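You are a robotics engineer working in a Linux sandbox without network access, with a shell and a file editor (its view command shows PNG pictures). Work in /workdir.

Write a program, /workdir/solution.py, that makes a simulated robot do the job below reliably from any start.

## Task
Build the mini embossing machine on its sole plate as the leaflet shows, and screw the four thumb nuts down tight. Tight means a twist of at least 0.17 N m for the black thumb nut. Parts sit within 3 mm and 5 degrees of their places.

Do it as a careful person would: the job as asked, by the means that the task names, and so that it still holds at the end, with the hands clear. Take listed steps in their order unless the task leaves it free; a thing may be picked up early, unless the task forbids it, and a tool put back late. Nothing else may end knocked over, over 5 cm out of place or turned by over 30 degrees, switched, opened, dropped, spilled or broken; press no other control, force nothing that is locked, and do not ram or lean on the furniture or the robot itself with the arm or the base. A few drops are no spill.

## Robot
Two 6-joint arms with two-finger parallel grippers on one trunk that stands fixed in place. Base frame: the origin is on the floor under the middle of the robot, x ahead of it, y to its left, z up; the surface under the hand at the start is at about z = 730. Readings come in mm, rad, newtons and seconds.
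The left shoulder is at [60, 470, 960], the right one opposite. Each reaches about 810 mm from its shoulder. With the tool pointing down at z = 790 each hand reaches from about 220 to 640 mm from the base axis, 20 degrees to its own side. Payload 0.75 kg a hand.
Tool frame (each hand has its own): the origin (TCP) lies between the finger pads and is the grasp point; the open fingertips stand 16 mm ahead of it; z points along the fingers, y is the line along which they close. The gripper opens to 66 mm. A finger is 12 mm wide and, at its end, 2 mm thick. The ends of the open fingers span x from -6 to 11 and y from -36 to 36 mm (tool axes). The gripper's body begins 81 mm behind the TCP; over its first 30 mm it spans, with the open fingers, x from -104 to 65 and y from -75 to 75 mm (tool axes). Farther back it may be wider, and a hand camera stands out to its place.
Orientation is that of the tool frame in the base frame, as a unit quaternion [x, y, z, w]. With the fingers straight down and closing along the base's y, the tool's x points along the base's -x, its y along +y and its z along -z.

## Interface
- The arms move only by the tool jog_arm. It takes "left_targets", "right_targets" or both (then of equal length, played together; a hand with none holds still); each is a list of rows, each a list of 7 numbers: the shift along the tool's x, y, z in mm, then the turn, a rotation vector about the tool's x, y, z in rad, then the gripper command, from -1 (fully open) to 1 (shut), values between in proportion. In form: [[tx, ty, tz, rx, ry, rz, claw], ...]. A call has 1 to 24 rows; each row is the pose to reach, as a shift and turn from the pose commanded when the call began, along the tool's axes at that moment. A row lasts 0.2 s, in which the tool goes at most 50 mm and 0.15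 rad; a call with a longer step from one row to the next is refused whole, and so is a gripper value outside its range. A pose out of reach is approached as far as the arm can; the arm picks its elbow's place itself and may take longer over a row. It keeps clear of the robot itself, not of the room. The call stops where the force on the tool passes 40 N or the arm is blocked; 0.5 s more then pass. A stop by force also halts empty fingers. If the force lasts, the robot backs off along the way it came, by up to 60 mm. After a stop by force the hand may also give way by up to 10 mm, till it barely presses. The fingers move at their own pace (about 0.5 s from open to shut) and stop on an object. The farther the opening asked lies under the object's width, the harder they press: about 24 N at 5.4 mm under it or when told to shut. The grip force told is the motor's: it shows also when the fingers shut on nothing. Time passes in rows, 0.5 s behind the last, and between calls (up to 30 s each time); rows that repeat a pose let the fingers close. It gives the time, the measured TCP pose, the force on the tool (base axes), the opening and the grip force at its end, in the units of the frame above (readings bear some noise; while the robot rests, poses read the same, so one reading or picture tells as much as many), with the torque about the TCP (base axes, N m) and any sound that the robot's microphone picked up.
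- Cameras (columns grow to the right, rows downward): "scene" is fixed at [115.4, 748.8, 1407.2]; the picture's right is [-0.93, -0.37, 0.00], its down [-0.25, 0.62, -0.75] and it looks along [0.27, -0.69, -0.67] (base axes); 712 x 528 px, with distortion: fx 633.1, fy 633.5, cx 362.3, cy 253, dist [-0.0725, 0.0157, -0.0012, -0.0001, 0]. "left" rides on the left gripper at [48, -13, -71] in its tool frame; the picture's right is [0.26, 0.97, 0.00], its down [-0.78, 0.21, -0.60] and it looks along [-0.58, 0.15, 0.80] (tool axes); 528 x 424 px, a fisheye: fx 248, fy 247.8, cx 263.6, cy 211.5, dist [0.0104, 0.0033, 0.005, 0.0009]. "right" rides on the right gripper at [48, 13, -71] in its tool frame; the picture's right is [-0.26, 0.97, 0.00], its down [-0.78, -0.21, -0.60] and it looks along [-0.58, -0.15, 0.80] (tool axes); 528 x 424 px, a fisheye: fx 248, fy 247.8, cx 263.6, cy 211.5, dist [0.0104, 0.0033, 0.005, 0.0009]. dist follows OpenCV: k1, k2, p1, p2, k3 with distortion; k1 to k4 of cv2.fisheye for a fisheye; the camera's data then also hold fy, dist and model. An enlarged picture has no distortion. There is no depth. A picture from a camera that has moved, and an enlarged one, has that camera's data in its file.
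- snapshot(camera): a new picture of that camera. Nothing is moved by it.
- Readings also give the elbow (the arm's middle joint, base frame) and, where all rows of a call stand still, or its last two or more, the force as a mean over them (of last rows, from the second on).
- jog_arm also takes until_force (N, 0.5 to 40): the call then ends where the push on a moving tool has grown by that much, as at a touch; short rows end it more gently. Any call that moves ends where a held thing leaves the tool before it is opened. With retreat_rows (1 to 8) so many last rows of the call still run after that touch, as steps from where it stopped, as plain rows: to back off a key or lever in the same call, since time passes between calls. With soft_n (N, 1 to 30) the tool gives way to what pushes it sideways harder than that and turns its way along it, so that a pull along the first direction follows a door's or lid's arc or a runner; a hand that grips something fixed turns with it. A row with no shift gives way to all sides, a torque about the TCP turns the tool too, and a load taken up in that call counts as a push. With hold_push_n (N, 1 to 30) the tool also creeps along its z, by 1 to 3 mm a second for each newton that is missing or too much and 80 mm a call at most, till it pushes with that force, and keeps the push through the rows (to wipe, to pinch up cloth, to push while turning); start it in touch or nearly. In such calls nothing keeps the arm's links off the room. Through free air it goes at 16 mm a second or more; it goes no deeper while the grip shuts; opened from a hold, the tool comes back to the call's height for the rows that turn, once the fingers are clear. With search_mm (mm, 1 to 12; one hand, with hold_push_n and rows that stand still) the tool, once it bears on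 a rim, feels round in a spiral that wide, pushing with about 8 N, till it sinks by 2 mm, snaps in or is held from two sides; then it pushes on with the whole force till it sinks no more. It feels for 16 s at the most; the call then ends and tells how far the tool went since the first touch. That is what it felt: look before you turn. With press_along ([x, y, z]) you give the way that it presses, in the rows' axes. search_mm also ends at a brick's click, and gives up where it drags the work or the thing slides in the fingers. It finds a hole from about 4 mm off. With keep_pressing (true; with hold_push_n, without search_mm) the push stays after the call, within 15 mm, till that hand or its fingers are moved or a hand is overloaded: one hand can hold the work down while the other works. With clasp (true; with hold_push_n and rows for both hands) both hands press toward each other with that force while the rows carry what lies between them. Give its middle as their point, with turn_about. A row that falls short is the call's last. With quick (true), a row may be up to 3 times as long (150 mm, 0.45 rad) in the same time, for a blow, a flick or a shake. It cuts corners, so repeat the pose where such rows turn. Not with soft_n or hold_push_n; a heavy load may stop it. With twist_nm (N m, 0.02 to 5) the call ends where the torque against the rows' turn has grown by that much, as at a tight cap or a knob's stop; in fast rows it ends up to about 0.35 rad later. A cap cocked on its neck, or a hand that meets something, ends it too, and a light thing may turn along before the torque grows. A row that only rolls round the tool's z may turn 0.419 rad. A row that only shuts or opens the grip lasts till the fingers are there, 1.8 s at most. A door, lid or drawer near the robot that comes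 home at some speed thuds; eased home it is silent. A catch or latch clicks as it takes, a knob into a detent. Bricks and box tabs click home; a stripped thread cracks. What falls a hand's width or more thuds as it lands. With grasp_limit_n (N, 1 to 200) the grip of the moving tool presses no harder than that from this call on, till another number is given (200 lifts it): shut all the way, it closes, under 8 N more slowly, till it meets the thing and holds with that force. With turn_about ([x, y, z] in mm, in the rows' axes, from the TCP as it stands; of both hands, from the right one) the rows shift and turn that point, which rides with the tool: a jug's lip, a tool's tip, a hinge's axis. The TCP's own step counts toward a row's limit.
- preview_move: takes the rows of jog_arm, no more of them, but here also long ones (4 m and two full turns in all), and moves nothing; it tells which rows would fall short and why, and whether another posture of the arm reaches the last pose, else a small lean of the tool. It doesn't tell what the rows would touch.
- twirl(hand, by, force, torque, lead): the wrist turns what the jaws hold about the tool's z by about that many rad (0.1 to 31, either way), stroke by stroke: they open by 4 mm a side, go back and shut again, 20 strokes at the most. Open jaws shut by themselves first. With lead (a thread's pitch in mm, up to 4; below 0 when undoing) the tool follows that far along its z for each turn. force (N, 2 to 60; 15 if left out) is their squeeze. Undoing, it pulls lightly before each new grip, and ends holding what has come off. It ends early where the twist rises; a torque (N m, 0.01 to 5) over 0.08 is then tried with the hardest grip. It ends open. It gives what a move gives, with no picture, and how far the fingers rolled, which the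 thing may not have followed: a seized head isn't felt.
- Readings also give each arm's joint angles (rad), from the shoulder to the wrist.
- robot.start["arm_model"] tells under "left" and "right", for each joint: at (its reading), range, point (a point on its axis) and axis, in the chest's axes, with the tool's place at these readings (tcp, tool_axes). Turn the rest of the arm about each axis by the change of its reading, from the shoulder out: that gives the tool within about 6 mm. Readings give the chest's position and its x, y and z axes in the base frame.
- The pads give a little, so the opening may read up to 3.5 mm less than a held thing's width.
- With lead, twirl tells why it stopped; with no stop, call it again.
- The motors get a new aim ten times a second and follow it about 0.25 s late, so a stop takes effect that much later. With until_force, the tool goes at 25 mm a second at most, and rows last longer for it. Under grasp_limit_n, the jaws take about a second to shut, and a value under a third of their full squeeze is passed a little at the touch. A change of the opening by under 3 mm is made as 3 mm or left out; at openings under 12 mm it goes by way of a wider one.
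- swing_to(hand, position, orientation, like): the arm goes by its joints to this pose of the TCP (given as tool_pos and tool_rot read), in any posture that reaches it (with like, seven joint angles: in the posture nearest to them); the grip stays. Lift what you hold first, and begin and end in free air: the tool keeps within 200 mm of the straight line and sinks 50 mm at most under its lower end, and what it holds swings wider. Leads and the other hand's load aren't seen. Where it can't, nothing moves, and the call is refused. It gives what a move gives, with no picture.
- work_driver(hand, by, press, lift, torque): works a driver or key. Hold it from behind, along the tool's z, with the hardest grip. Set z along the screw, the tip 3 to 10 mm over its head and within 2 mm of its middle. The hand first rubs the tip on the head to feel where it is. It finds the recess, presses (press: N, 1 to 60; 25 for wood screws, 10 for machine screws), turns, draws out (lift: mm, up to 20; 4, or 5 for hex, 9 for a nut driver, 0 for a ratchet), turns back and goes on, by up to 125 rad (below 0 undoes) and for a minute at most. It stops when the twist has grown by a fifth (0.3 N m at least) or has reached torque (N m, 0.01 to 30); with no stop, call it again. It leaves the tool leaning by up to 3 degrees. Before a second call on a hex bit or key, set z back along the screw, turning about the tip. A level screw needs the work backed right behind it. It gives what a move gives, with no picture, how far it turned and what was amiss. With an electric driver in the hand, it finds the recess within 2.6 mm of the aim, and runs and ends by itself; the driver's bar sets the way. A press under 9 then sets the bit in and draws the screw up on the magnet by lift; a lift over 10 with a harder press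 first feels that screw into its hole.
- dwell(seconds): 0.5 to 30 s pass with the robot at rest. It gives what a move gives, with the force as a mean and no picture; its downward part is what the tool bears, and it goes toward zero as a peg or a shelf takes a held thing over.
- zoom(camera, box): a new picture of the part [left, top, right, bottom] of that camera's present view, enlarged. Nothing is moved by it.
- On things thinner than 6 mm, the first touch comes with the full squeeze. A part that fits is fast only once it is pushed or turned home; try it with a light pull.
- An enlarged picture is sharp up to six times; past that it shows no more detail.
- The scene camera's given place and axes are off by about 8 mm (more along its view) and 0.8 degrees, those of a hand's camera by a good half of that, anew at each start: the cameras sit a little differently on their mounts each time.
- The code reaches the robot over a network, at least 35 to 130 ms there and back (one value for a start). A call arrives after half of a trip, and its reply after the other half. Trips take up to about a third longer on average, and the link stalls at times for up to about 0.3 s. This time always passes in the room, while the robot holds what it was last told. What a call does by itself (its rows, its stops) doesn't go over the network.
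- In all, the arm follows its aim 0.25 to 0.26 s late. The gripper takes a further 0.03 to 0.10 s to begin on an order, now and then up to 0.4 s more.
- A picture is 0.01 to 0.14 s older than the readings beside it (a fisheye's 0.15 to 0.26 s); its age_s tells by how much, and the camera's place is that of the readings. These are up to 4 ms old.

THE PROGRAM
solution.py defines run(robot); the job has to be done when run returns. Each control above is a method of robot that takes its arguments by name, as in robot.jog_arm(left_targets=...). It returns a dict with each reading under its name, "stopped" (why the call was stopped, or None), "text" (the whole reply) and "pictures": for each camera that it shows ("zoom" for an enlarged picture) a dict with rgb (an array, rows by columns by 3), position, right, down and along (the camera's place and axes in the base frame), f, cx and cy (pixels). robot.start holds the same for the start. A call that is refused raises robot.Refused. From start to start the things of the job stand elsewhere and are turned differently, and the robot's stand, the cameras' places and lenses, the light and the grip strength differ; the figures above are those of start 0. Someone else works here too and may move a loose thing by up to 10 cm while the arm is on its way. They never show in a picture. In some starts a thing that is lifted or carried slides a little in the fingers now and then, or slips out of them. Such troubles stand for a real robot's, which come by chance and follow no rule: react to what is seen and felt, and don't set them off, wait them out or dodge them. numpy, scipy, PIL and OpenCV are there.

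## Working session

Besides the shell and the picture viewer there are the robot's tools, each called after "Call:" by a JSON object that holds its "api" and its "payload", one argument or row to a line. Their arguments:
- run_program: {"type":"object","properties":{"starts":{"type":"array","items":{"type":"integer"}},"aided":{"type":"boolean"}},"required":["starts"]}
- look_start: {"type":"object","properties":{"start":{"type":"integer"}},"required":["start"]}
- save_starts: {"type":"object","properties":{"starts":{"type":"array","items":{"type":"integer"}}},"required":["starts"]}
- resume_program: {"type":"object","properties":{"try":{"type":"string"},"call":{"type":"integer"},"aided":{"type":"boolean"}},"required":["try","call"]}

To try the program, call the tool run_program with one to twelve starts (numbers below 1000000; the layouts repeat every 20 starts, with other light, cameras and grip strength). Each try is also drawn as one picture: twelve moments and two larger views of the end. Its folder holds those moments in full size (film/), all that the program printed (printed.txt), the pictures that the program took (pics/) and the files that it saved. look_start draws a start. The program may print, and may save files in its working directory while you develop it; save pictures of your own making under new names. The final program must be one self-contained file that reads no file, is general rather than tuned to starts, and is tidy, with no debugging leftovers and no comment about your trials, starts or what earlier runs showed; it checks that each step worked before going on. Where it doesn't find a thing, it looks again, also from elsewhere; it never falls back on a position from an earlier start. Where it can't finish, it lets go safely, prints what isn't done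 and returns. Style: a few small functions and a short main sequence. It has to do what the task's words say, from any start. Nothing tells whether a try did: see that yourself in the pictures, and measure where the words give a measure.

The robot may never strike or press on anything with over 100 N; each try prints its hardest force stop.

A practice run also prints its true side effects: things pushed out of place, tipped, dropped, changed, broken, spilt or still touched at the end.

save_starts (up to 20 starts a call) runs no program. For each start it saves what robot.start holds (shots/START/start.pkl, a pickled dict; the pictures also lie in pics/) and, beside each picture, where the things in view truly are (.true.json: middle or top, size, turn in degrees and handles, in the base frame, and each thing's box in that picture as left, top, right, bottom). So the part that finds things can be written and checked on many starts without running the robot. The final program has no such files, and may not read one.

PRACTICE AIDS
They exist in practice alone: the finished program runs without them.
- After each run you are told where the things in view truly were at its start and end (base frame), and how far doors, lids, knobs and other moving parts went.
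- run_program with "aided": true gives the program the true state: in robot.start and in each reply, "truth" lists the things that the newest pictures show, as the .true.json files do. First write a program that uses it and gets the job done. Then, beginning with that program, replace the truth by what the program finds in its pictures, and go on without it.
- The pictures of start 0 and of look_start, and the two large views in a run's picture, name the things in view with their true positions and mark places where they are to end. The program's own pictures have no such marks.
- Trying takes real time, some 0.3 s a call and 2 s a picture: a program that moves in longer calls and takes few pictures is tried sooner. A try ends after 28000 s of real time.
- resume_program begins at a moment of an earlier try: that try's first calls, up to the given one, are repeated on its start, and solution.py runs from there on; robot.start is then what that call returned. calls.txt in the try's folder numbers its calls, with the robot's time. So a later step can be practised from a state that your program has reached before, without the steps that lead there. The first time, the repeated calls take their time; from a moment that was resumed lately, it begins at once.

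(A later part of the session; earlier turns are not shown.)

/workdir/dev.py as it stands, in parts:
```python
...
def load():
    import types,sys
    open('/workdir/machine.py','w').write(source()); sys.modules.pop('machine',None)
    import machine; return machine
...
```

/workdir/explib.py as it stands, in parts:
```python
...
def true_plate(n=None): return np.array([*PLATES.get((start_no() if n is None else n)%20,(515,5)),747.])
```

Call:
{"api": "run_program", "payload": {
  "starts": [240,241,244,248],
  "aided": true
}}

```text
start 240: the program ran to its end; ended at 1891 s after 1046 calls; force stops 0; side effects: none; picture: runs/038_start240/film.png
truly, at the start (base frame, mm): teal bearing block middle [291.0, 74.0, 757.0], turned -5.0 degrees; teal bearing block middle [495.0, -109.0, 757.0], turned 16.0 degrees; cream bearing block middle [515.0, 108.0, 768.0], turned -50.0 degrees; cream bearing block middle [379.0, 214.0, 768.0], turned 155.0 degrees; orange bearing block middle [530.0, 201.0, 759.0], turned -26.0 degrees; orange bearing block middle [409.0, 311.0, 759.0], turned -7.0 degrees; plain steel roller middle [506.0, -245.0, 769.0], turned -90.0 degrees; roller with crank middle [435.0, -261.0, 780.0], turned -90.0 degrees; cream feed bed middle [537.0, 308.0, 762.0], turned -135.0 degrees; cream feed bed middle [372.0, 404.0, 754.0], turned 86.0 degrees; teal machine hood middle [315.0, -170.0, 768.0], turned -90.0 degrees; black thumb nut middle [342.0, -401.0, 740.0], turned 149.0 degrees; black thumb nut middle [410.0, -397.0, 740.0], turned 100.0 degrees; black thumb nut middle [394.0, -214.0, 757.0], turned -91.0 degrees; black thumb nut middle [338.0, -349.0, 757.0], turned 78.0 degrees; sole plate middle [415.0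, 5.0, 802.0], turned -90.0 degrees
truly, at the end (base frame, mm): teal bearing block middle [415.0, 50.0, 767.0], turned 90.0 degrees; teal bearing block middle [414.0, -40.0, 767.0], turned -90.0 degrees; cream bearing block middle [414.0, -41.0, 798.0], turned -90.0 degrees; cream bearing block middle [415.0, 50.0, 798.0], turned 90.0 degrees; orange bearing block middle [415.0, -40.0, 831.0], turned -90.0 degrees; orange bearing block middle [415.0, 51.0, 831.0], turned -90.0 degrees; plain steel roller middle [415.0, 5.0, 776.0], turned -90.0 degrees; roller with crank middle [415.0, -11.0, 802.0], turned -90.0 degrees; cream feed bed middle [456.0, 5.0, 772.0], turned -90.0 degrees; cream feed bed middle [374.0, 5.0, 772.0], turned 89.0 degrees; teal machine hood middle [414.0, 5.0, 855.0], turned 90.0 degrees; black thumb nut middle [443.0, -41.0, 859.0], turned -56.0 degrees; black thumb nut middle [443.0, 51.0, 859.0], turned 35.0 degrees; black thumb nut middle [387.0, 51.0, 859.0], turned -33.0 degrees; black thumb nut middle [387.0, -41.0, 859.0], turned -169.0 degrees; yellow t-shirt middle [585.0, 516.0, 758.0], its own corners (two of the hem, then the upper outer ends) [[648.0, 498.0, 732.0], [619.0, 585.0, 732.0], [589.0, 612.0, 731.0], [629.0, 434.0, 731.0]], the middle of its top edge [485.0, 537.0, 732.0], 21% lying open
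sim 1891
real 3592 cpu 108

start 241: the program ran to its end; ended at 2413 s after 1434 calls; force stops 0; side effects: none; picture: runs/038_start241/film.png
truly, at the start (base frame, mm): teal bearing block middle [364.0, 160.0, 757.0], turned 112.0 degrees; teal bearing block middle [627.0, 9.0, 757.0], turned 166.0 degrees; cream bearing block middle [590.0, 85.0, 768.0], turned 96.0 degrees; cream bearing block middle [492.0, 221.0, 768.0], turned -51.0 degrees; orange bearing block middle [516.0, 375.0, 756.0], turned -1.0 degrees; orange bearing block middle [418.0, 283.0, 759.0], turned 89.0 degrees; plain steel roller middle [606.0, -245.0, 769.0], turned -90.0 degrees; roller with crank middle [535.0, -261.0, 780.0], turned -90.0 degrees; cream feed bed middle [631.0, 280.0, 762.0], turned 7.0 degrees; cream feed bed middle [407.0, 397.0, 753.0], turned -3.0 degrees; teal machine hood middle [415.0, -170.0, 768.0], turned -90.0 degrees; black thumb nut middle [495.0, -315.0, 757.0], turned -13.0 degrees; black thumb nut middle [541.0, -382.0, 742.0], turned 155.0 degrees; black thumb nut middle [439.0, -412.0, 740.0], turned 173.0 degrees; sole plate middle [515.0, 5.0, 802.0], turned -90.0 degrees; embossing machine board middle [490.0, 5.0, 764.0], turned -90.0 degrees
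truly, at the end (base frame, mm): teal bearing block middle [516.0, 51.0, 767.0], turned 89.0 degrees; teal bearing block middle [514.0, -41.0, 767.0], turned 90.0 degrees; cream bearing block middle [514.0, -41.0, 798.0], turned -90.0 degrees; cream bearing block middle [516.0, 51.0, 798.0], turned -91.0 degrees; orange bearing block middle [516.0, 51.0, 831.0], turned -90.0 degrees; orange bearing block middle [515.0, -40.0, 831.0], turned -91.0 degrees; plain steel roller middle [515.0, 6.0, 776.0], turned 89.0 degrees; roller with crank middle [515.0, -10.0, 802.0], turned -91.0 degrees; cream feed bed middle [556.0, 5.0, 772.0], turned -91.0 degrees; cream feed bed middle [474.0, 6.0, 772.0], turned 89.0 degrees; teal machine hood middle [515.0, 5.0, 855.0], turned -91.0 degrees; black thumb nut middle [487.0, 51.0, 859.0], turned -75.0 degrees; black thumb nut middle [543.0, 51.0, 859.0], turned -138.0 degrees; black thumb nut middle [487.0, -41.0, 859.0], turned 9.0 degrees; black thumb nut middle [543.0, -41.0, 859.0], turned -108.0 degrees; yellow t-shirt middle [685.0, 516.0, 758.0], its own corners (two of the hem, then the upper outer ends) [[748.0, 498.0, 732.0], [719.0, 585.0, 732.0], [689.0, 612.0, 731.0], [729.0, 434.0, 731.0]], the middle of its top edge [585.0, 537.0, 732.0], 21% lying open
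sim 2413
real 4749 cpu 194

start 244: the program ran to its end; ended at 2026 s after 1182 calls; force stops 0; side effects: none; picture: runs/038_start244/film.png
truly, at the start (base frame, mm): teal bearing block middle [384.0, -71.0, 757.0], turned 147.0 degrees; teal bearing block middle [604.0, -196.0, 757.0], turned 43.0 degrees; cream bearing block middle [585.0, 40.0, 768.0], turned -90.0 degrees; cream bearing block middle [386.0, 213.0, 768.0], turned 26.0 degrees; orange bearing block middle [397.0, 121.0, 759.0], turned -51.0 degrees; orange bearing block middle [484.0, 303.0, 752.0], turned 21.0 degrees; plain steel roller middle [606.0, -345.0, 769.0], turned -90.0 degrees; roller with crank middle [535.0, -361.0, 780.0], turned -90.0 degrees; cream feed bed middle [588.0, 270.0, 762.0], turned -173.0 degrees; cream feed bed middle [464.0, 204.0, 762.0], turned -79.0 degrees; teal machine hood middle [415.0, -270.0, 768.0], turned -90.0 degrees; black thumb nut middle [577.0, -544.0, 740.0], turned 134.0 degrees; black thumb nut middle [457.0, -403.0, 757.0], turned 107.0 degrees; black thumb nut middle [378.0, -442.0, 757.0], turned -170.0 degrees; black thumb nut middle [463.0, -502.0, 740.0], turned -50.0 degrees; embossing machine board middle [490.0, -95.0, 764.0], turned -90.0 degrees
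truly, at the end (base frame, mm): teal bearing block middle [515.0, -49.0, 767.0], turned -90.0 degrees; teal bearing block middle [514.0, -141.0, 767.0], turned 90.0 degrees; cream bearing block middle [515.0, -141.0, 798.0], turned 89.0 degrees; cream bearing block middle [516.0, -49.0, 798.0], turned 90.0 degrees; orange bearing block middle [515.0, -141.0, 831.0], turned -91.0 degrees; orange bearing block middle [516.0, -48.0, 831.0], turned -90.0 degrees; plain steel roller middle [515.0, -96.0, 776.0], turned -91.0 degrees; roller with crank middle [512.0, -111.0, 802.0], turned -91.0 degrees; cream feed bed middle [474.0, -95.0, 772.0], turned 89.0 degrees; cream feed bed middle [556.0, -96.0, 772.0], turned -91.0 degrees; teal machine hood middle [516.0, -95.0, 855.0], turned 90.0 degrees; black thumb nut middle [543.0, -141.0, 859.0], turned -168.0 degrees; black thumb nut middle [487.0, -49.0, 859.0], turned -144.0 degrees; black thumb nut middle [487.0, -141.0, 859.0], turned -69.0 degrees; black thumb nut middle [543.0, -49.0, 859.0], turned -115.0 degrees; yellow t-shirt middle [685.0, 416.0, 758.0], its own corners (two of the hem, then the upper outer ends) [[748.0, 398.0, 732.0], [719.0, 485.0, 732.0], [689.0, 512.0, 731.0], [729.0, 334.0, 731.0]], the middle of its top edge [585.0, 437.0, 732.0], 21% lying open
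sim 2026
real 3757 cpu 114

start 248: the program ran to its end; ended at 1773 s after 1103 calls; force stops 0; side effects: none; picture: runs/038_start248/film.png
truly, at the start (base frame, mm): teal bearing block middle [269.0, 23.0, 757.0], turned -9.0 degrees; teal bearing block middle [477.0, -209.0, 757.0], turned 83.0 degrees; cream bearing block middle [523.0, -9.0, 768.0], turned -21.0 degrees; cream bearing block middle [323.0, 124.0, 768.0], turned 85.0 degrees; orange bearing block middle [485.0, 95.0, 759.0], turned -90.0 degrees; orange bearing block middle [533.0, 233.0, 759.0], turned 162.0 degrees; plain steel roller middle [506.0, -345.0, 769.0], turned -90.0 degrees; roller with crank middle [435.0, -361.0, 780.0], turned -90.0 degrees; cream feed bed middle [454.0, 210.0, 762.0], turned -70.0 degrees; cream feed bed middle [338.0, 304.0, 754.0], turned 109.0 degrees; teal machine hood middle [315.0, -270.0, 768.0], turned -90.0 degrees; black thumb nut middle [388.0, -308.0, 757.0], turned 111.0 degrees; black thumb nut middle [311.0, -423.0, 757.0], turned -87.0 degrees; black thumb nut middle [344.0, -485.0, 740.0], turned -73.0 degrees; black thumb nut middle [400.0, -490.0, 740.0], turned 121.0 degrees; sole plate middle [415.0, -95.0, 802.0], turned -90.0 degrees
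truly, at the end (base frame, mm): teal bearing block middle [414.0, -142.0, 767.0], turned -90.0 degrees; teal bearing block middle [415.0, -50.0, 767.0], turned -90.0 degrees; cream bearing block middle [415.0, -141.0, 798.0], turned 90.0 degrees; cream bearing block middle [415.0, -49.0, 798.0], turned -90.0 degrees; orange bearing block middle [415.0, -141.0, 831.0], turned 90.0 degrees; orange bearing block middle [415.0, -49.0, 831.0], turned 90.0 degrees; plain steel roller middle [415.0, -96.0, 776.0], turned 90.0 degrees; roller with crank middle [415.0, -111.0, 802.0], turned -90.0 degrees; cream feed bed middle [456.0, -95.0, 772.0], turned -91.0 degrees; cream feed bed middle [374.0, -94.0, 772.0], turned 89.0 degrees; teal machine hood middle [415.0, -94.0, 855.0], turned 90.0 degrees; black thumb nut middle [387.0, -49.0, 859.0], turned -98.0 degrees; black thumb nut middle [387.0, -141.0, 859.0], turned -146.0 degrees; black thumb nut middle [443.0, -49.0, 859.0], turned -152.0 degrees; black thumb nut middle [443.0, -141.0, 859.0], turned 117.0 degrees; yellow t-shirt middle [585.0, 416.0, 758.0], its own corners (two of the hem, then the upper outer ends) [[648.0, 398.0, 732.0], [619.0, 485.0, 732.0], [589.0, 512.0, 731.0], [629.0, 334.0, 731.0]], the middle of its top edge [485.0, 437.0, 732.0], 21% lying open
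sim 1773
real 3088 cpu 119
```

```bash
cd /workdir && cp final_037.py solution.py && cmp solution.py runs/037_start221/solution.py && echo "solution.py == file run in 037"; for s in 240 241 244 248; do echo "== $s"; grep -h "PROBE\|SAY\| screwed" runs/038_start$s/log.txt | cut -c1-260; done
```

```text
solution.py == file run in 037
== 240
[602 t=998]  screwed (True, np.float64(5.833333333333332)) grip 32.6
[636 t=1023] PROBE [ 28. -46.] lean 7 grip 33.0 0.21/-46 0.27/-46 0.17/-47 0.30/-47 0.38/-47 0.41/-51 0.47/-55 0.38/-55 0.30/-56 0.21/-56 0.17/-56 0.24/-56 0.48/-57
[737 t=1291]  screwed (True, np.float64(5.875000000000001)) grip 32.9
[770 t=1315] PROBE [28. 46.] lean 7 grip 33.2 -0.05/56 0.25/54 0.29/50 0.36/46 0.28/42 0.33/39 0.39/37 0.31/37 0.28/36 0.12/36 0.19/36 0.37/36 0.43/35
[873 t=1590]  screwed (True, np.float64(5.8194444444444455)) grip 33.5
[905 t=1612] PROBE [-28. -46.] lean 7 grip 32.8 -0.01/-158 0.30/-159 0.22/-159 0.10/-159 0.31/-160 0.42/-162 0.46/-166 0.33/-168 0.30/-168 0.26/-168 0.19/-169 0.14/-169 0.32/-169
[1003 t=1853]  screwed (True, np.float64(5.902777777777779)) grip 33.3
[1040 t=1881] PROBE [-28.  46.] lean 0 grip 33.0 -0.04/-28 0.24/-28 0.19/-29 0.22/-29 0.33/-29 0.43/-30 0.39/-30 0.27/-31 0.23/-31 0.14/-31 0.32/-31 0.41/-32 0.40/-32
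== 241
[267 t=276] SAY Trying again: the teal bearing block is not where it was seen.
[383 t=432] SAY Trying again: the plain roller does not sit in its place.
[427 t=511] SAY Trying again: the plain roller does not sit in its place.
[908 t=1351]  screwed (True, np.float64(5.916666666666669)) grip 25.2
[940 t=1370] PROBE [ 28. -46.] lean 30 grip 25.8 0.27/-95 0.45/-97 0.45/-102 0.47/-105 0.31/-106 0.19/-107 0.19/-107 0.12/-107 0.31/-107 0.42/-107 0.42/-108 0.38/-108 0.30/-108
[1074 t=1689]  screwed (True, np.float64(6.999999999999997)) grip 26.2
[1110 t=1712] PROBE [28. 46.] lean 30 grip 26.0 0.13/-136 0.35/-136 0.31/-136 0.24/-136 0.32/-136 0.41/-137 0.21/-137 0.27/-137 0.22/-138 0.19/-138 0.22/-138 0.45/-138 0.53/-139
[1206 t=1972]  screwed (False, np.float64(6.166666666666667)) grip 26.3
[1249 t=2071]  screwed (True, np.float64(2.1944444444444446)) grip 25.9
[1283 t=2092] PROBE [-28. -46.] lean 37 grip 26.0 0.24/11 0.23/11 0.30/11 0.26/11 0.38/10 0.32/10 0.24/10 0.22/9 0.08/9 0.12/9 0.37/9 0.48/9 0.35/8
[1396 t=2385]  screwed (True, np.float64(7.305555555555556)) grip 26.1
[1429 t=2405] PROBE [-28.  46.] lean 22 grip 26.2 -0.05/-72 0.21/-73 0.32/-73 0.37/-73 0.38/-73 0.24/-74 0.18/-74 0.15/-74 0.16/-74 0.38/-74 0.46/-75 0.39/-75 0.35/-75
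== 244
[577 t=796] SAY Trying again: the fingers missed the thumb nut.
[726 t=1122]  screwed (True, np.float64(6.069444444444443)) grip 33.1
[759 t=1143] PROBE [ 28. -46.] lean 15 grip 32.8 -0.01/-158 0.48/-161 0.53/-165 0.39/-166 0.36/-166 0.21/-166 0.23/-166 0.27/-167 0.48/-167 0.44/-168 0.39/-168 0.32/-168 0.26/-169
[872 t=1428]  screwed (True, np.float64(6.194444444444443)) grip 33.3
[909 t=1453] PROBE [28. 46.] lean 30 grip 33.0 0.24/-112 0.31/-112 0.28/-112 0.19/-113 0.34/-113 0.41/-113 0.27/-114 0.28/-114 0.20/-114 0.20/-114 0.41/-114 0.48/-115 0.50/-115
[1011 t=1722]  screwed (True, np.float64(5.805555555555556)) grip 33.0
[1044 t=1742] PROBE [-28. -46.] lean 7 grip 33.0 0.07/-56 0.35/-60 0.39/-62 0.29/-63 0.14/-63 0.24/-63 0.39/-64 0.39/-65 0.32/-68 0.34/-68 0.24/-68 0.19/-69 0.18/-69
[1142 t=1996]  screwed (True, np.float64(6.027777777777779)) grip 32.1
[1176 t=2017] PROBE [-28.  46.] lean 30 grip 32.6 0.21/-139 0.39/-140 0.34/-140 0.15/-140 0.34/-140 0.39/-141 0.30/-143 0.28/-143 0.26/-143 0.21/-143 0.32/-144 0.46/-144 0.52/-144
== 248
[664 t=956]  screwed (True, np.float64(5.8194444444444455)) grip 24.7
[697 t=976] PROBE [ 28. -46.] lean 0 grip 24.5 0.12/123 0.32/122 0.19/122 0.18/122 0.17/122 0.31/121 0.43/119 0.31/117 0.36/117 0.19/117 0.18/117 0.22/117 0.35/116
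[798 t=1228]  screwed (True, np.float64(5.875000000000001)) grip 24.5
[830 t=1247] PROBE [28. 46.] lean 7 grip 25.2 0.12/-144 0.43/-145 0.49/-150 0.33/-151 0.26/-151 0.22/-151 0.18/-151 0.19/-151 0.37/-152 0.35/-152 0.22/-152 0.25/-152 0.19/-153
[927 t=1480]  screwed (True, np.float64(5.847222222222223)) grip 25.0
[961 t=1501] PROBE [-28. -46.] lean 0 grip 25.1 0.00/-143 0.31/-144 0.27/-144 0.24/-144 0.17/-144 0.28/-144 0.45/-145 0.37/-145 0.29/-146 0.16/-146 0.16/-146 0.29/-146 0.42/-147
[1061 t=1741]  screwed (True, np.float64(5.805555555555556)) grip 24.9
[1097 t=1764] PROBE [-28.  46.] lean 0 grip 24.9 -0.04/-88 0.30/-89 0.39/-91 0.41/-95 0.38/-96 0.33/-96 0.24/-96 0.19/-96 0.28/-97 0.37/-97 0.34/-97 0.30/-98 0.25/-98
```

```bash
cd /workdir && awk -F'[][ ]' '$2>=715 && $2<=770' runs/038_start240/log.txt | cut -c1-200
```

```text
[715 t=1219]    jog l 8 tip [ 27.   44.9 119.2] lean 7 w 38.2 F [-3.1  3.   1.4] M [0.21 0.18 0.03] 
[716 t=1224]    jog l 21 tip [ 27.9  47.2 118.8] lean 7 w 22.2 F [-20.4  19.1   0.5] M [-0.09 -0.44  0.1 ] 
[717 t=1227]    jog l 8 tip [ 28.7  46.6 118.6] lean 8 w 22.2 F [-21.5  19.9   0.2] M [-0.12 -0.14  0.11] 
[718 t=1233]    jog l 21 tip [ 28.6  46.3 119.5] lean 8 w 38.2 F [-15.7  18.7  -2.6] M [-0.27 -0.12 -0.02] 
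[719 t=1236]    jog l 8 tip [ 27.2  45.1 119.6] lean 7 w 38.2 F [-19.   22.   -3.5] M [-0.19 -0.26 -0.04] 
[720 t=1243]    jog l 21 tip [ 27.6  46.6 119.2] lean 7 w 22.6 F [-19.   18.    0.3] M [-0.04 -0.41  0.07] 
[721 t=1245]    jog l 8 tip [ 28.3  46.2 119. ] lean 7 w 22.6 F [-23.2  22.6   0.8] M [-0.5  -0.17  0.12] 
[722 t=1251]    jog l 21 tip [ 29.1  46.8 119.3] lean 8 w 37.4 F [-14.6  18.5  -2.4] M [-0.14 -0.15 -0.04] 
[723 t=1254]    jog l 8 tip [ 27.9  45.7 119.4] lean 8 w 37.4 F [-19.   22.2  -2.6] M [-0.18 -0.24 -0.07] 
[724 t=1262]    jog l 21 tip [ 27.3  46.3 118.7] lean 7 w 22.6 F [-18.6  16.8   0.3] M [-0.17 -0.2   0.1 ] 
[725 t=1264]    jog l 8 tip [ 27.6  46.1 118.6] lean 8 w 22.6 F [-22.8  21.7   0.8] M [-0.39 -0.21  0.09] 
[726 t=1270]    jog l 21 tip [ 28.5  46.2 117.6] lean 8 w 37.8 F [-15.7  18.4  -1.5] M [-0.32 -0.15 -0.03] 
[727 t=1272]    jog l 8 tip [ 27.4  45.  117.6] lean 8 w 37.8 F [-12.9  14.5  -1. ] M [-0.1  -0.11 -0.1 ] 
[728 t=1276]    jog l 21 tip [ 28.2  46.4 117.5] lean 8 w 22.2 F [-6.2  8.6 -1.6] M [-0.38 -0.21 -0.24] stopped in row 8 (left hand): the torque grew by the amount asked; the commanded pose is now the
[729 t=1278]    jog l 7 tip [ 27.5  44.4 124.1] lean 7 w 38.2 F [-17.   19.6  -2.6] M [-0.13 -0.09 -0.03] 
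[730 t=1279]    jog l 2 tip [ 28.7  44.8 121.3] lean 7 w 38.2 F [ 1.8 -3.3  4.6] M [0.27 0.11 0.05] 
[731 t=1280]    jog l 2 tip [ 28.6  45.7 118.4] lean 7 w 38.2 F [-8.9  9.1  0.7] M [-0.15 -0.03  0.04] 
[732 t=1282]    jog l 21 tip [ 27.   46.5 118. ] lean 7 w 22.6 F [-19.3  22.3  -7.7] M [-0.29 -0.27 -0.24] stopped in row 4 (left hand): the torque grew by the amount asked; the commanded pose is now 
[733 t=1286]    jog l 14 tip [ 29.2  45.4 122.1] lean 8 w 37.8 F [ 15.8 -18.6   0. ] M [0.27 0.2  0.01] 
[734 t=1287]    jog l 1 tip [ 29.2  45.5 122.2] lean 8 w 37.8 F [ 16.2 -17.1  -0.7] M [0.25 0.13 0.03] 
[735 t=1288]    jog l 2 tip [ 29.3  45.5 122.6] lean 8 w 37.8 F [ 4.8 -4.9 -5.4] M [-0.19 -0.25 -0.05] 
[736 t=1290]    jog l 6 tip [ 28.4  47.2 174.1] lean 8 w 37.8 F [-0.9  2.1 -7.8] M [-0.25 -0.12 -0.02] 
[737 t=1291]    jog l 1 tip [ 28.6  47.  177.4] lean 8 w 65.5 F [-2.7  3.2 -7.7] M [-0.15 -0.24 -0.04] 
[737 t=1291]  screwed (True, np.float64(5.875000000000001)) grip 32.9
[739 t=1291]  inspect [ 0.  -0.6 -0.2 -1.9 -2.4  6.4] share 0.72
[739 t=1291] STROKE left 200 lean 7
[740 t=1294]    jog l 6 tip [ 26.6  46.2 168.8] lean 8 w 65.5 F [-9.2 11.9 -0.4] M [ 0.02 -0.02 -0.03] 
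[742 t=1296]    jog l 7 tip [ 27.9  44.4 119.7] lean 8 w 37.8 F [ 1.  -2.8  4.5] M [0.22 0.21 0.01] 
[743 t=1298]    jog l 2 tip [ 28.   45.1 118.1] lean 8 w 37.8 F [-10.1   9.8  -1.6] M [-0.26 -0.18 -0.01] 
[744 t=1299]    jog l 1 tip [ 28.6  45.7 118.2] lean 8 w 22.2 F [-6.6  7.5  3.1] M [ 0.11 -0.12  0.03] 
[745 t=1300]    jog l 2 tip [ 28.6  45.7 118.1] lean 7 w 22.2 F [-15.6  17.   -0.1] M [-0.47 -0.19 -0.05] 
[747 t=1301]    jog l 2 tip [ 28.8  45.5 118.1] lean 8 w 22.2 F [ 16.3 -19.4   0.4] M [0.29 0.19 0.25] 
[749 t=1302]    jog l 2 tip [ 29.1  45.5 118. ] lean 8 w 22.2 F [ 15.2 -17.7   1.4] M [0.27 0.27 0.29] 
[751 t=1304]    jog l 2 tip [ 28.8  45.4 118. ] lean 8 w 22.2 F [ 12.2 -15.9  -0.3] M [ 0.14 -0.03  0.36] 
[753 t=1305]    jog l 2 tip [ 28.5  45.8 117.9] lean 8 w 22.2 F [ 16.5 -19.4   0.9] M [0.23 0.1  0.28] 
[755 t=1306]    jog l 2 tip [ 28.2  46.4 117.8] lean 8 w 22.2 F [-13.3  13.4  -0.3] M [-0.13 -0.36  0.33] 
[757 t=1307]    jog l 2 tip [ 28.   46.6 117.8] lean 7 w 22.6 F [-12.6  12.9   0.8] M [-0.14 -0.31  0.39] 
[759 t=1308]    jog l 2 tip [ 28.2  46.3 117.7] lean 7 w 22.6 F [  9.8 -10.6   5.3] M [0.23 0.2  0.31] 
[761 t=1310]    jog l 2 tip [ 28.6  45.5 117.5] lean 8 w 22.6 F [ 8.9 -9.   5.6] M [-0.01 -0.1   0.28] 
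[763 t=1311]    jog l 2 tip [ 27.9  46.2 117.7] lean 7 w 22.6 F [-12.   13.9   0.1] M [-0.11 -0.3   0.12] 
[765 t=1312]    jog l 2 tip [ 27.9  46.2 117.6] lean 7 w 22.2 F [-4.4  4.2  4.6] M [ 0.05 -0.12  0.19] 
[767 t=1314]    jog l 2 tip [ 27.7  46.6 117.6] lean 7 w 22.2 F [-15.3  14.6   1.4] M [-0.25 -0.3   0.37] 
[769 t=1315]    jog l 2 tip [ 27.8  46.6 117.6] lean 7 w 22.2 F [-5.   4.2  5. ] M [0.35 0.15 0.43] 
[770 t=1315] PROBE [28. 46.] lean 7 grip 33.2 -0.05/56 0.25/54 0.29/50 0.36/46 0.28/42 0.33/39 0.39/37 0.31/37 0.28/36 0.12/36 0.19/36 0.37/36 0.43/35
```

```bash
cd /workdir && for s in 240 241 244 248; do echo "== $s"; grep -h "torque grew\|STROKE\|PROBE" runs/038_start$s/log.txt | sed 's/; the commanded.*//; s/(.* hand): the torque grew by the amount asked//' | cut -c1-170; done
```

```text
== 240
[542 t=790] STROKE right 200 lean 7
[594 t=983]    jog r 21 tip [ 28.1 -44.8 117.5] lean 8 w 22.2 F [-1.  -1.9 -1.1] M [ 0.19 -0.19 -0.28] stopped in row 12 
[597 t=989]    jog r 21 tip [ 27.8 -45.8 118.9] lean 7 w 22.6 F [-19.1 -18.   -5.4] M [ 0.31 -0.2  -0.26] stopped in row 4 
[604 t=998] STROKE right 205 lean 7
[636 t=1023] PROBE [ 28. -46.] lean 7 grip 33.0 0.21/-46 0.27/-46 0.17/-47 0.30/-47 0.38/-47 0.41/-51 0.47/-55 0.38/-55 0.30/-56 0.21/-56 0.17/-56 0.24/-56 0.48/-57
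[681 t=1080] STROKE left 205 lean 7
[728 t=1276]    jog l 21 tip [ 28.2  46.4 117.5] lean 8 w 22.2 F [-6.2  8.6 -1.6] M [-0.38 -0.21 -0.24] stopped in row 8 
[732 t=1282]    jog l 21 tip [ 27.   46.5 118. ] lean 7 w 22.6 F [-19.3  22.3  -7.7] M [-0.29 -0.27 -0.24] stopped in row 4 
[739 t=1291] STROKE left 200 lean 7
[770 t=1315] PROBE [28. 46.] lean 7 grip 33.2 -0.05/56 0.25/54 0.29/50 0.36/46 0.28/42 0.33/39 0.39/37 0.31/37 0.28/36 0.12/36 0.19/36 0.37/36 0.43/35
[818 t=1391] STROKE right 205 lean 7
[864 t=1575]    jog r 21 tip [-27.1 -47.7 118.3] lean 7 w 22.2 F [-12.5 -14.1  -6.2] M [ 0.33 -0.15 -0.25] stopped in row 5 
[868 t=1581]    jog r 21 tip [-27.6 -46.7 119.6] lean 7 w 22.6 F [-13.  -14.6   0.5] M [ 0.27 -0.15 -0.27] stopped in row 4 
[875 t=1590] STROKE right 205 lean 7
[905 t=1612] PROBE [-28. -46.] lean 7 grip 32.8 -0.01/-158 0.30/-159 0.22/-159 0.10/-159 0.31/-160 0.42/-162 0.46/-166 0.33/-168 0.30/-168 0.26/-168 0.19/-169 0.14/-169 0
[945 t=1666] STROKE left 205 lean 0
[996 t=1840]    jog l 21 tip [-28.6  46.7 118.4] lean 0 w 22.2 F [ 0.6  0.1 -0.3] M [-0.13  0.05 -0.21] stopped in row 9 
[998 t=1844]    jog l 21 tip [-27.5  45.8 117.2] lean 0 w 22.6 F [ 2.  -1.   0.9] M [ 0.04  0.06 -0.32] stopped in row 4 
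[1005 t=1853] STROKE left 205 lean 0
[1040 t=1881] PROBE [-28.  46.] lean 0 grip 33.0 -0.04/-28 0.24/-28 0.19/-29 0.22/-29 0.33/-29 0.43/-30 0.39/-30 0.27/-31 0.23/-31 0.14/-31 0.32/-31 0.41/-32 0.40/-32
== 241
[834 t=1124] STROKE right 95 lean 30
[899 t=1338]    jog r 13 tip [ 27.2 -46.9 116.9] lean 30 w 22.6 F [-17.  -11.4  -4.5] M [ 0.09 -0.45 -0.39] stopped in row 4 
[903 t=1344]    jog r 13 tip [ 27.  -46.  116.8] lean 30 w 22.6 F [-16.7  -9.5  -6. ] M [ 0.17 -0.46 -0.39] stopped in row 5 
[910 t=1351] STROKE right 95 lean 30
[940 t=1370] PROBE [ 28. -46.] lean 30 grip 25.8 0.27/-95 0.45/-97 0.45/-102 0.47/-105 0.31/-106 0.19/-107 0.19/-107 0.12/-107 0.31/-107 0.42/-107 0.42/-108 0.38/-108 0.3
[989 t=1432] STROKE left 100 lean 30
[1045 t=1628]    jog l 14 tip [ 28.5  46.1 118.5] lean 30 w 22.6 F [-11.2  14.7  -4.9] M [-0.55 -0.15 -0.41] stopped in row 5 
[1051 t=1644]    jog l 14 tip [ 26.6  46.5 118.2] lean 30 w 22.6 F [-9.8 11.  -5.5] M [-0.47 -0.24 -0.28] stopped in row 8 
[1059 t=1662]    jog l 14 tip [ 28.7  46.  118.1] lean 30 w 22.6 F [-13.7  17.1  -4.8] M [-0.55 -0.08 -0.47] stopped in row 4 
[1065 t=1677]    jog l 14 tip [ 29.5  46.2 118.5] lean 30 w 22.6 F [-12.   15.3  -5.2] M [-0.34 -0.2  -0.26] stopped in row 4 
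[1069 t=1682]    jog l 14 tip [ 28.8  46.1 118.6] lean 30 w 22.6 F [-11.2  15.3  -5.1] M [-0.43 -0.11 -0.41] stopped in row 4 
[1076 t=1689] STROKE left 100 lean 30
[1110 t=1712] PROBE [28. 46.] lean 30 grip 26.0 0.13/-136 0.35/-136 0.31/-136 0.24/-136 0.32/-136 0.41/-137 0.21/-137 0.27/-137 0.22/-138 0.19/-138 0.22/-138 0.45/-138 0.
[1156 t=1770] STROKE right 135 lean 22
[1197 t=1953]    jog r 19 tip [-28.2 -46.  118.3] lean 23 w 22.6 F [-11.2  -9.7  -6.6] M [ 0.36 -0.42 -0.28] stopped in row 10 
[1208 t=1972] STROKE right 145 lean 38
[1213 t=1984]    jog r 20 tip [-29.8 -47.6 117. ] lean 37 w 22.6 F [-9.2 -7.  -3. ] M [-0.01 -0.27 -0.14] stopped in row 11 
[1219 t=2002]    jog r 20 tip [-27.5 -46.3 118.6] lean 38 w 22.6 F [-20.3 -11.9  -3.4] M [ 0.07 -0.07 -0.22] stopped in row 4 
[1226 t=2020]    jog r 20 tip [-27.2 -47.3 116.2] lean 37 w 22.6 F [-21.7 -13.2  -3.5] M [ 0.18 -0.17 -0.45] stopped in row 4 
[1232 t=2038]    jog r 20 tip [-27.2 -47.  119.2] lean 38 w 22.6 F [-21.1 -12.9  -3.4] M [ 0.16 -0.11 -0.45] stopped in row 4 
[1240 t=2057]    jog r 20 tip [-28.3 -45.8 118.6] lean 37 w 22.6 F [-22.5 -13.3  -3.7] M [ 0.27 -0.2  -0.53] stopped in row 4 
[1244 t=2065]    jog r 20 tip [-28.3 -46.  118.4] lean 37 w 22.6 F [-7.7 -6.5 -2.9] M [ 0.07 -0.39 -0.14] stopped in row 11 
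[1251 t=2071] STROKE right 145 lean 38
[1283 t=2092] PROBE [-28. -46.] lean 37 grip 26.0 0.24/11 0.23/11 0.30/11 0.26/11 0.38/10 0.32/10 0.24/10 0.22/9 0.08/9 0.12/9 0.37/9 0.48/9 0.35/8
[1333 t=2151] STROKE left 150 lean 30
[1372 t=2325]    jog l 20 tip [-27.   46.7 117.4] lean 30 w 22.6 F [-8.8 15.6 -5.7] M [-0.31 -0.18 -0.52] stopped in row 4 
[1381 t=2355]    jog l 20 tip [-29.4  45.5 119.3] lean 30 w 22.9 F [-13.3  19.   -6.2] M [-0.1  -0.19 -0.34] stopped in row 3 
[1387 t=2372]    jog l 20 tip [-29.7  45.3 119.3] lean 30 w 22.6 F [-14.4  21.2  -4.8] M [-0.31 -0.19 -0.39] stopped in row 2 
[1391 t=2377]    jog l 20 tip [-27.8  46.4 118.3] lean 30 w 22.6 F [-13.5  21.8  -5. ] M [-0.28 -0.34 -0.47] stopped in row 2 
[1398 t=2385] STROKE left 145 lean 22
[1429 t=2405] PROBE [-28.  46.] lean 22 grip 26.2 -0.05/-72 0.21/-73 0.32/-73 0.37/-73 0.38/-73 0.24/-74 0.18/-74 0.15/-74 0.16/-74 0.38/-74 0.46/-75 0.39/-75 0.35/-75
== 244
[652 t=900] STROKE right 165 lean 15
[717 t=1109]    jog r 21 tip [ 27.6 -45.6 117.4] lean 15 w 22.4 F [-19.1  -9.1  -4. ] M [ 0.08 -0.41 -0.4 ] stopped in row 4 
[721 t=1115]    jog r 21 tip [ 27.2 -45.1 120.8] lean 15 w 22.4 F [-19.  -10.2  -6.5] M [ 0.15 -0.33 -0.31] stopped in row 5 
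[728 t=1122] STROKE right 160 lean 15
[759 t=1143] PROBE [ 28. -46.] lean 15 grip 32.8 -0.01/-158 0.48/-161 0.53/-165 0.39/-166 0.36/-166 0.21/-166 0.23/-166 0.27/-167 0.48/-167 0.44/-168 0.39/-168 0.32/-168 
[803 t=1196] STROKE right 100 lean 30
[855 t=1398]    jog r 14 tip [ 29.7  46.1 118.4] lean 30 w 22.4 F [11.9 14.8  6.5] M [-0.28  0.18 -0.46] stopped in row 14 
[863 t=1416]    jog r 14 tip [ 27.5  47.  121.5] lean 30 w 22.4 F [-17.6 -11.3  -4.6] M [ 0.08 -0.35 -0.37] stopped in row 4 
[867 t=1421]    jog r 14 tip [ 27.8  47.1 117.4] lean 30 w 22.4 F [-18.8 -11.9  -4. ] M [ 0.11 -0.39 -0.4 ] stopped in row 4 
[874 t=1428] STROKE right 100 lean 30
[909 t=1453] PROBE [28. 46.] lean 30 grip 33.0 0.24/-112 0.31/-112 0.28/-112 0.19/-113 0.34/-113 0.41/-113 0.27/-114 0.28/-114 0.20/-114 0.20/-114 0.41/-114 0.48/-115 0.5
[957 t=1518] STROKE right 205 lean 7
[1002 t=1707]    jog r 21 tip [-27.4 -46.4 117.6] lean 7 w 22.4 F [-2.9 -1.6 -1.7] M [-0.05 -0.09 -0.23] stopped in row 5 
[1006 t=1713]    jog r 21 tip [-27.9 -45.9 115.3] lean 7 w 22.4 F [-3.8 -3.3 -1.2] M [ 0.23 -0.24 -0.31] stopped in row 4 
[1013 t=1722] STROKE right 205 lean 7
[1044 t=1742] PROBE [-28. -46.] lean 7 grip 33.0 0.07/-56 0.35/-60 0.39/-62 0.29/-63 0.14/-63 0.24/-63 0.39/-64 0.39/-65 0.32/-68 0.34/-68 0.24/-68 0.19/-69 0.18/-69
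[1089 t=1799] STROKE right 150 lean 30
[1133 t=1978]    jog r 20 tip [-28.1  45.9 115.3] lean 30 w 22.4 F [13.7 19.6  5.2] M [-0.28  0.26 -0.45] stopped in row 21 
[1137 t=1989]    jog r 20 tip [-30.9  42.5 113.1] lean 29 w 22.4 F [-10.4  -9.4  -0.2] M [ 0.15 -0.29 -0.23] stopped in row 11 
[1144 t=1996] STROKE right 150 lean 30
[1176 t=2017] PROBE [-28.  46.] lean 30 grip 32.6 0.21/-139 0.39/-140 0.34/-140 0.15/-140 0.34/-140 0.39/-141 0.30/-143 0.28/-143 0.26/-143 0.21/-143 0.32/-144 0.46/-144 
== 248
[607 t=776] STROKE right 205 lean 0
[657 t=943]    jog r 21 tip [ 27.1 -47.4 118. ] lean 0 w 22.3 F [-2.9 -1.4  0.2] M [ 0.06 -0.38 -0.22] stopped in row 5 
[659 t=947]    jog r 21 tip [ 28.3 -45.7 117.7] lean 0 w 22.6 F [-2.8 -1.2  0.3] M [ 0.1  -0.18 -0.24] stopped in row 4 
[666 t=956] STROKE right 205 lean 0
[697 t=976] PROBE [ 28. -46.] lean 0 grip 24.5 0.12/123 0.32/122 0.19/122 0.18/122 0.17/122 0.31/121 0.43/119 0.31/117 0.36/117 0.19/117 0.18/117 0.22/117 0.35/116
[741 t=1031] STROKE right 205 lean 8
[789 t=1212]    jog r 21 tip [ 28.3  44.3 118. ] lean 7 w 22.6 F [-19.3 -18.4  -7.3] M [ 0.32 -0.26 -0.26] stopped in row 4 
[793 t=1220]    jog r 21 tip [ 27.5  44.7 115. ] lean 7 w 22.6 F [-16.7 -15.7  -3. ] M [ 0.19 -0.27 -0.27] stopped in row 8 
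[800 t=1228] STROKE right 205 lean 8
[830 t=1247] PROBE [28. 46.] lean 7 grip 25.2 0.12/-144 0.43/-145 0.49/-150 0.33/-151 0.26/-151 0.22/-151 0.18/-151 0.19/-151 0.37/-152 0.35/-152 0.22/-152 0.25/-152 0.19
[873 t=1300] STROKE right 205 lean 0
[920 t=1468]    jog r 21 tip [-27.7 -46.1 118.3] lean 0 w 22.6 F [2.7 3.4 1.4] M [-0.21  0.07 -0.26] stopped in row 8 
[922 t=1471]    jog r 21 tip [-28.3 -46.8 117.5] lean 0 w 22.6 F [4.3 5.1 1.4] M [-0.29  0.12 -0.34] stopped in row 4 
[929 t=1480] STROKE right 205 lean 0
[961 t=1501] PROBE [-28. -46.] lean 0 grip 25.1 0.00/-143 0.31/-144 0.27/-144 0.24/-144 0.17/-144 0.28/-144 0.45/-145 0.37/-145 0.29/-146 0.16/-146 0.16/-146 0.29/-146 0.
[1003 t=1556] STROKE right 205 lean 0
[1054 t=1728]    jog r 21 tip [-28.9  44.6 118. ] lean 0 w 22.6 F [-5.1 -5.3  0.4] M [ 0.27 -0.01 -0.21] stopped in row 5 
[1056 t=1732]    jog r 21 tip [-28.2  45.9 117.7] lean 0 w 22.6 F [-4.1 -4.9 -0.4] M [ 0.27 -0.15 -0.31] stopped in row 5 
[1063 t=1741] STROKE right 205 lean 0
[1097 t=1764] PROBE [-28.  46.] lean 0 grip 24.9 -0.04/-88 0.30/-89 0.39/-91 0.41/-95 0.38/-96 0.33/-96 0.24/-96 0.19/-96 0.28/-97 0.37/-97 0.34/-97 0.30/-98 0.25/-98
```

```bash
cd /workdir; echo grips: $(grep -h " screwed" runs/0{28,29,30,34,38}_start*/log.txt | awk '{print int($NF+.5)}' | sort -n | uniq -c | awk '{print $2"x"$1}'); for d in runs/034_start* runs/038_start*; do echo "$d: $(awk '/PICK roller with crank/{f=1} /PICK orange/{f=0} f&&/ inspect| insert| held|PUT/' $d/log.txt | tail -3 | sed 's/\[[0-9]* t=[0-9]*\]//' | tr '\n' '|' | tr -s ' ' | cut -c1-200)"; done
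```

```text
grips: 0x45 19x1 21x2 22x6 23x7 24x4 25x11 26x11 27x16 28x9 29x4 32x9 33x55 34x5
runs/034_start141:  held [-0.6 -0.8 2. -3. 0. -1.3] share 0.73| insert True [-1.7 -2.4 2.6 -0.1 -2.8 -0.1]| inspect [-1.5 -1.7 0.6 2.4 0.1 0.3] share 0.77|
runs/034_start143:  held [ 0.2 -0.8 -1.3 3.1 -0. 0.5] share 0.76| insert True [ 0.6 0.9 2.1 0.1 -0.1 0.1]| inspect [ 1.2 -0.5 0.2 0.8 0.9 -0. ] share 0.76|
runs/034_start147:  held [-0.6 -0.4 1.2 -2.7 0.1 -1. ] share 0.72| insert True [-0. 2.9 -1.7 -2. -0.9 -0.4]| inspect [-1.2 1.2 -0.5 1.3 3. 0.1] share 0.76|
runs/034_start148:  held [ 0.1 -0. 0.3 0. 0. -0.1] share 0.76| insert True [ 0.6 1.3 -0.1 0.3 -0.3 0.1]| inspect [1. 2.1 0.7 1. 0.7 0.4] share 0.77|
runs/034_start149:  held [-1.8 -3.4 5.3 0.5 0.1 -0.4] share 0.68| insert True [-0. 0.7 0.3 1.1 -2.1 0.5]| inspect [-1. 0.5 0.5 3.3 -2. 0.2] share 0.80|
runs/034_start151:  held [ 0. 0.2 -0.2 -0.4 0. -0.1] share 0.74| insert True [ 0.7 0.1 -0.8 0.1 -0.1 0.3]| inspect [ 0.5 1.1 0.4 0.7 1. -0.2] share 0.79|
runs/034_start152:  held [-0.1 -0.1 -0.9 -0.9 0. 0.1] share 0.80| insert True [ 0.1 0.2 -1.4 -0.2 -0. 0.1]| inspect [ 0.3 1. -0.2 0.5 2. 0. ] share 0.78|
runs/034_start155:  held [-0.3 0.9 0.9 0.1 0. 0.1] share 0.77| insert True [ 2. 0.5 3. 0.1 -0.2 0.1]| inspect [ 0.4 -0.6 0.7 1.5 -2.6 0.8] share 0.76|
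runs/034_start156:  held [ 0.2 0.8 -0.7 -1.5 -0.1 -0.4] share 0.72| insert True [ 0.6 -0.2 -0.4 0.1 0.1 0.1]| inspect [-0.5 -0.4 0.3 1. -1.4 0.7] share 0.80|
runs/034_start157:  held [ 0. -0.8 -0.1 0.8 0. -0. ] share 0.82| insert True [ 1.1 0.4 -0.5 0.1 -0.2 -0. ]| inspect [ 0.5 1.2 2.5 2.8 -0. 0.3] share 0.82|
runs/038_start240:  held [ 0.1 -0.5 2. -1.9 -0. -0.4] share 0.72| insert True [-1.2 -2.5 -0.4 0.1 -1.1 -0. ]| inspect [-0.4 -1.6 0.3 0.1 -0.5 0.2] share 0.82|
runs/038_start241:  held [-1.2 -2.3 3.8 0.1 0. -0.6] share 0.72| insert True [-1.5 1.2 1.1 1.6 -1.3 0.5]| inspect [-1. 0.8 0.2 2.7 -1.9 0.5] share 0.82|
runs/038_start244:  held [ 0.1 -0.1 -0.1 -0.1 0. -0. ] share 0.77| insert True [ 0.4 -0.1 1.1 -0.1 -0.1 0.1]| inspect [ 0.2 -0.1 2.3 1.8 0.3 0.4] share 0.78|
runs/038_start248:  held [-0.2 0.5 -1. -2.1 0.1 0.4] share 0.68| insert True [-0.2 0.4 0.5 -0.2 -0.2 0.1]| inspect [ 0.5 0.8 1.1 1.4 0.1 -0.6] share 0.85|
```

```bash
cd /workdir && python3 - <<'E'
import glob,json,re
import numpy as np
from explib import true_plate
for d in sorted(glob.glob('runs/038_start*')):
    n=int(d.split('start')[-1]); P=true_plate(n); last=None; out=[]
    fs=sorted(glob.glob(d+'/pics/*.true.json'),key=lambda f:int(f.split('/')[-1].split('_')[0]))
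    print(d,len(fs))
    for f in fs:
        for t in json.load(open(f))['things']:
            if 'crank' in t['name']:
                c=np.array(t['centre'])-P
                if abs(c[0])<15 and abs(c[1]+16)<10 and c[2]<60:
                    k=(tuple(np.round(c)),t.get('tilt'))
                    if k!=last: out.append((f.split('/')[-1].split('_')[0],c.tolist(),t.get('tilt'))); last=k
    print(out[:14])
E
ls runs/038_start244/pics | head -5; grep -o "roller with crank middle [^;]*" -h runs/*/printed.txt 2>/dev/null | head -3
```

```text
runs/038_start240 0
[]
runs/038_start241 0
[]
runs/038_start244 0
[]
runs/038_start248 0
[]
000_left.json
000_left.png
000_right.json
000_right.png
000_scene.json
```

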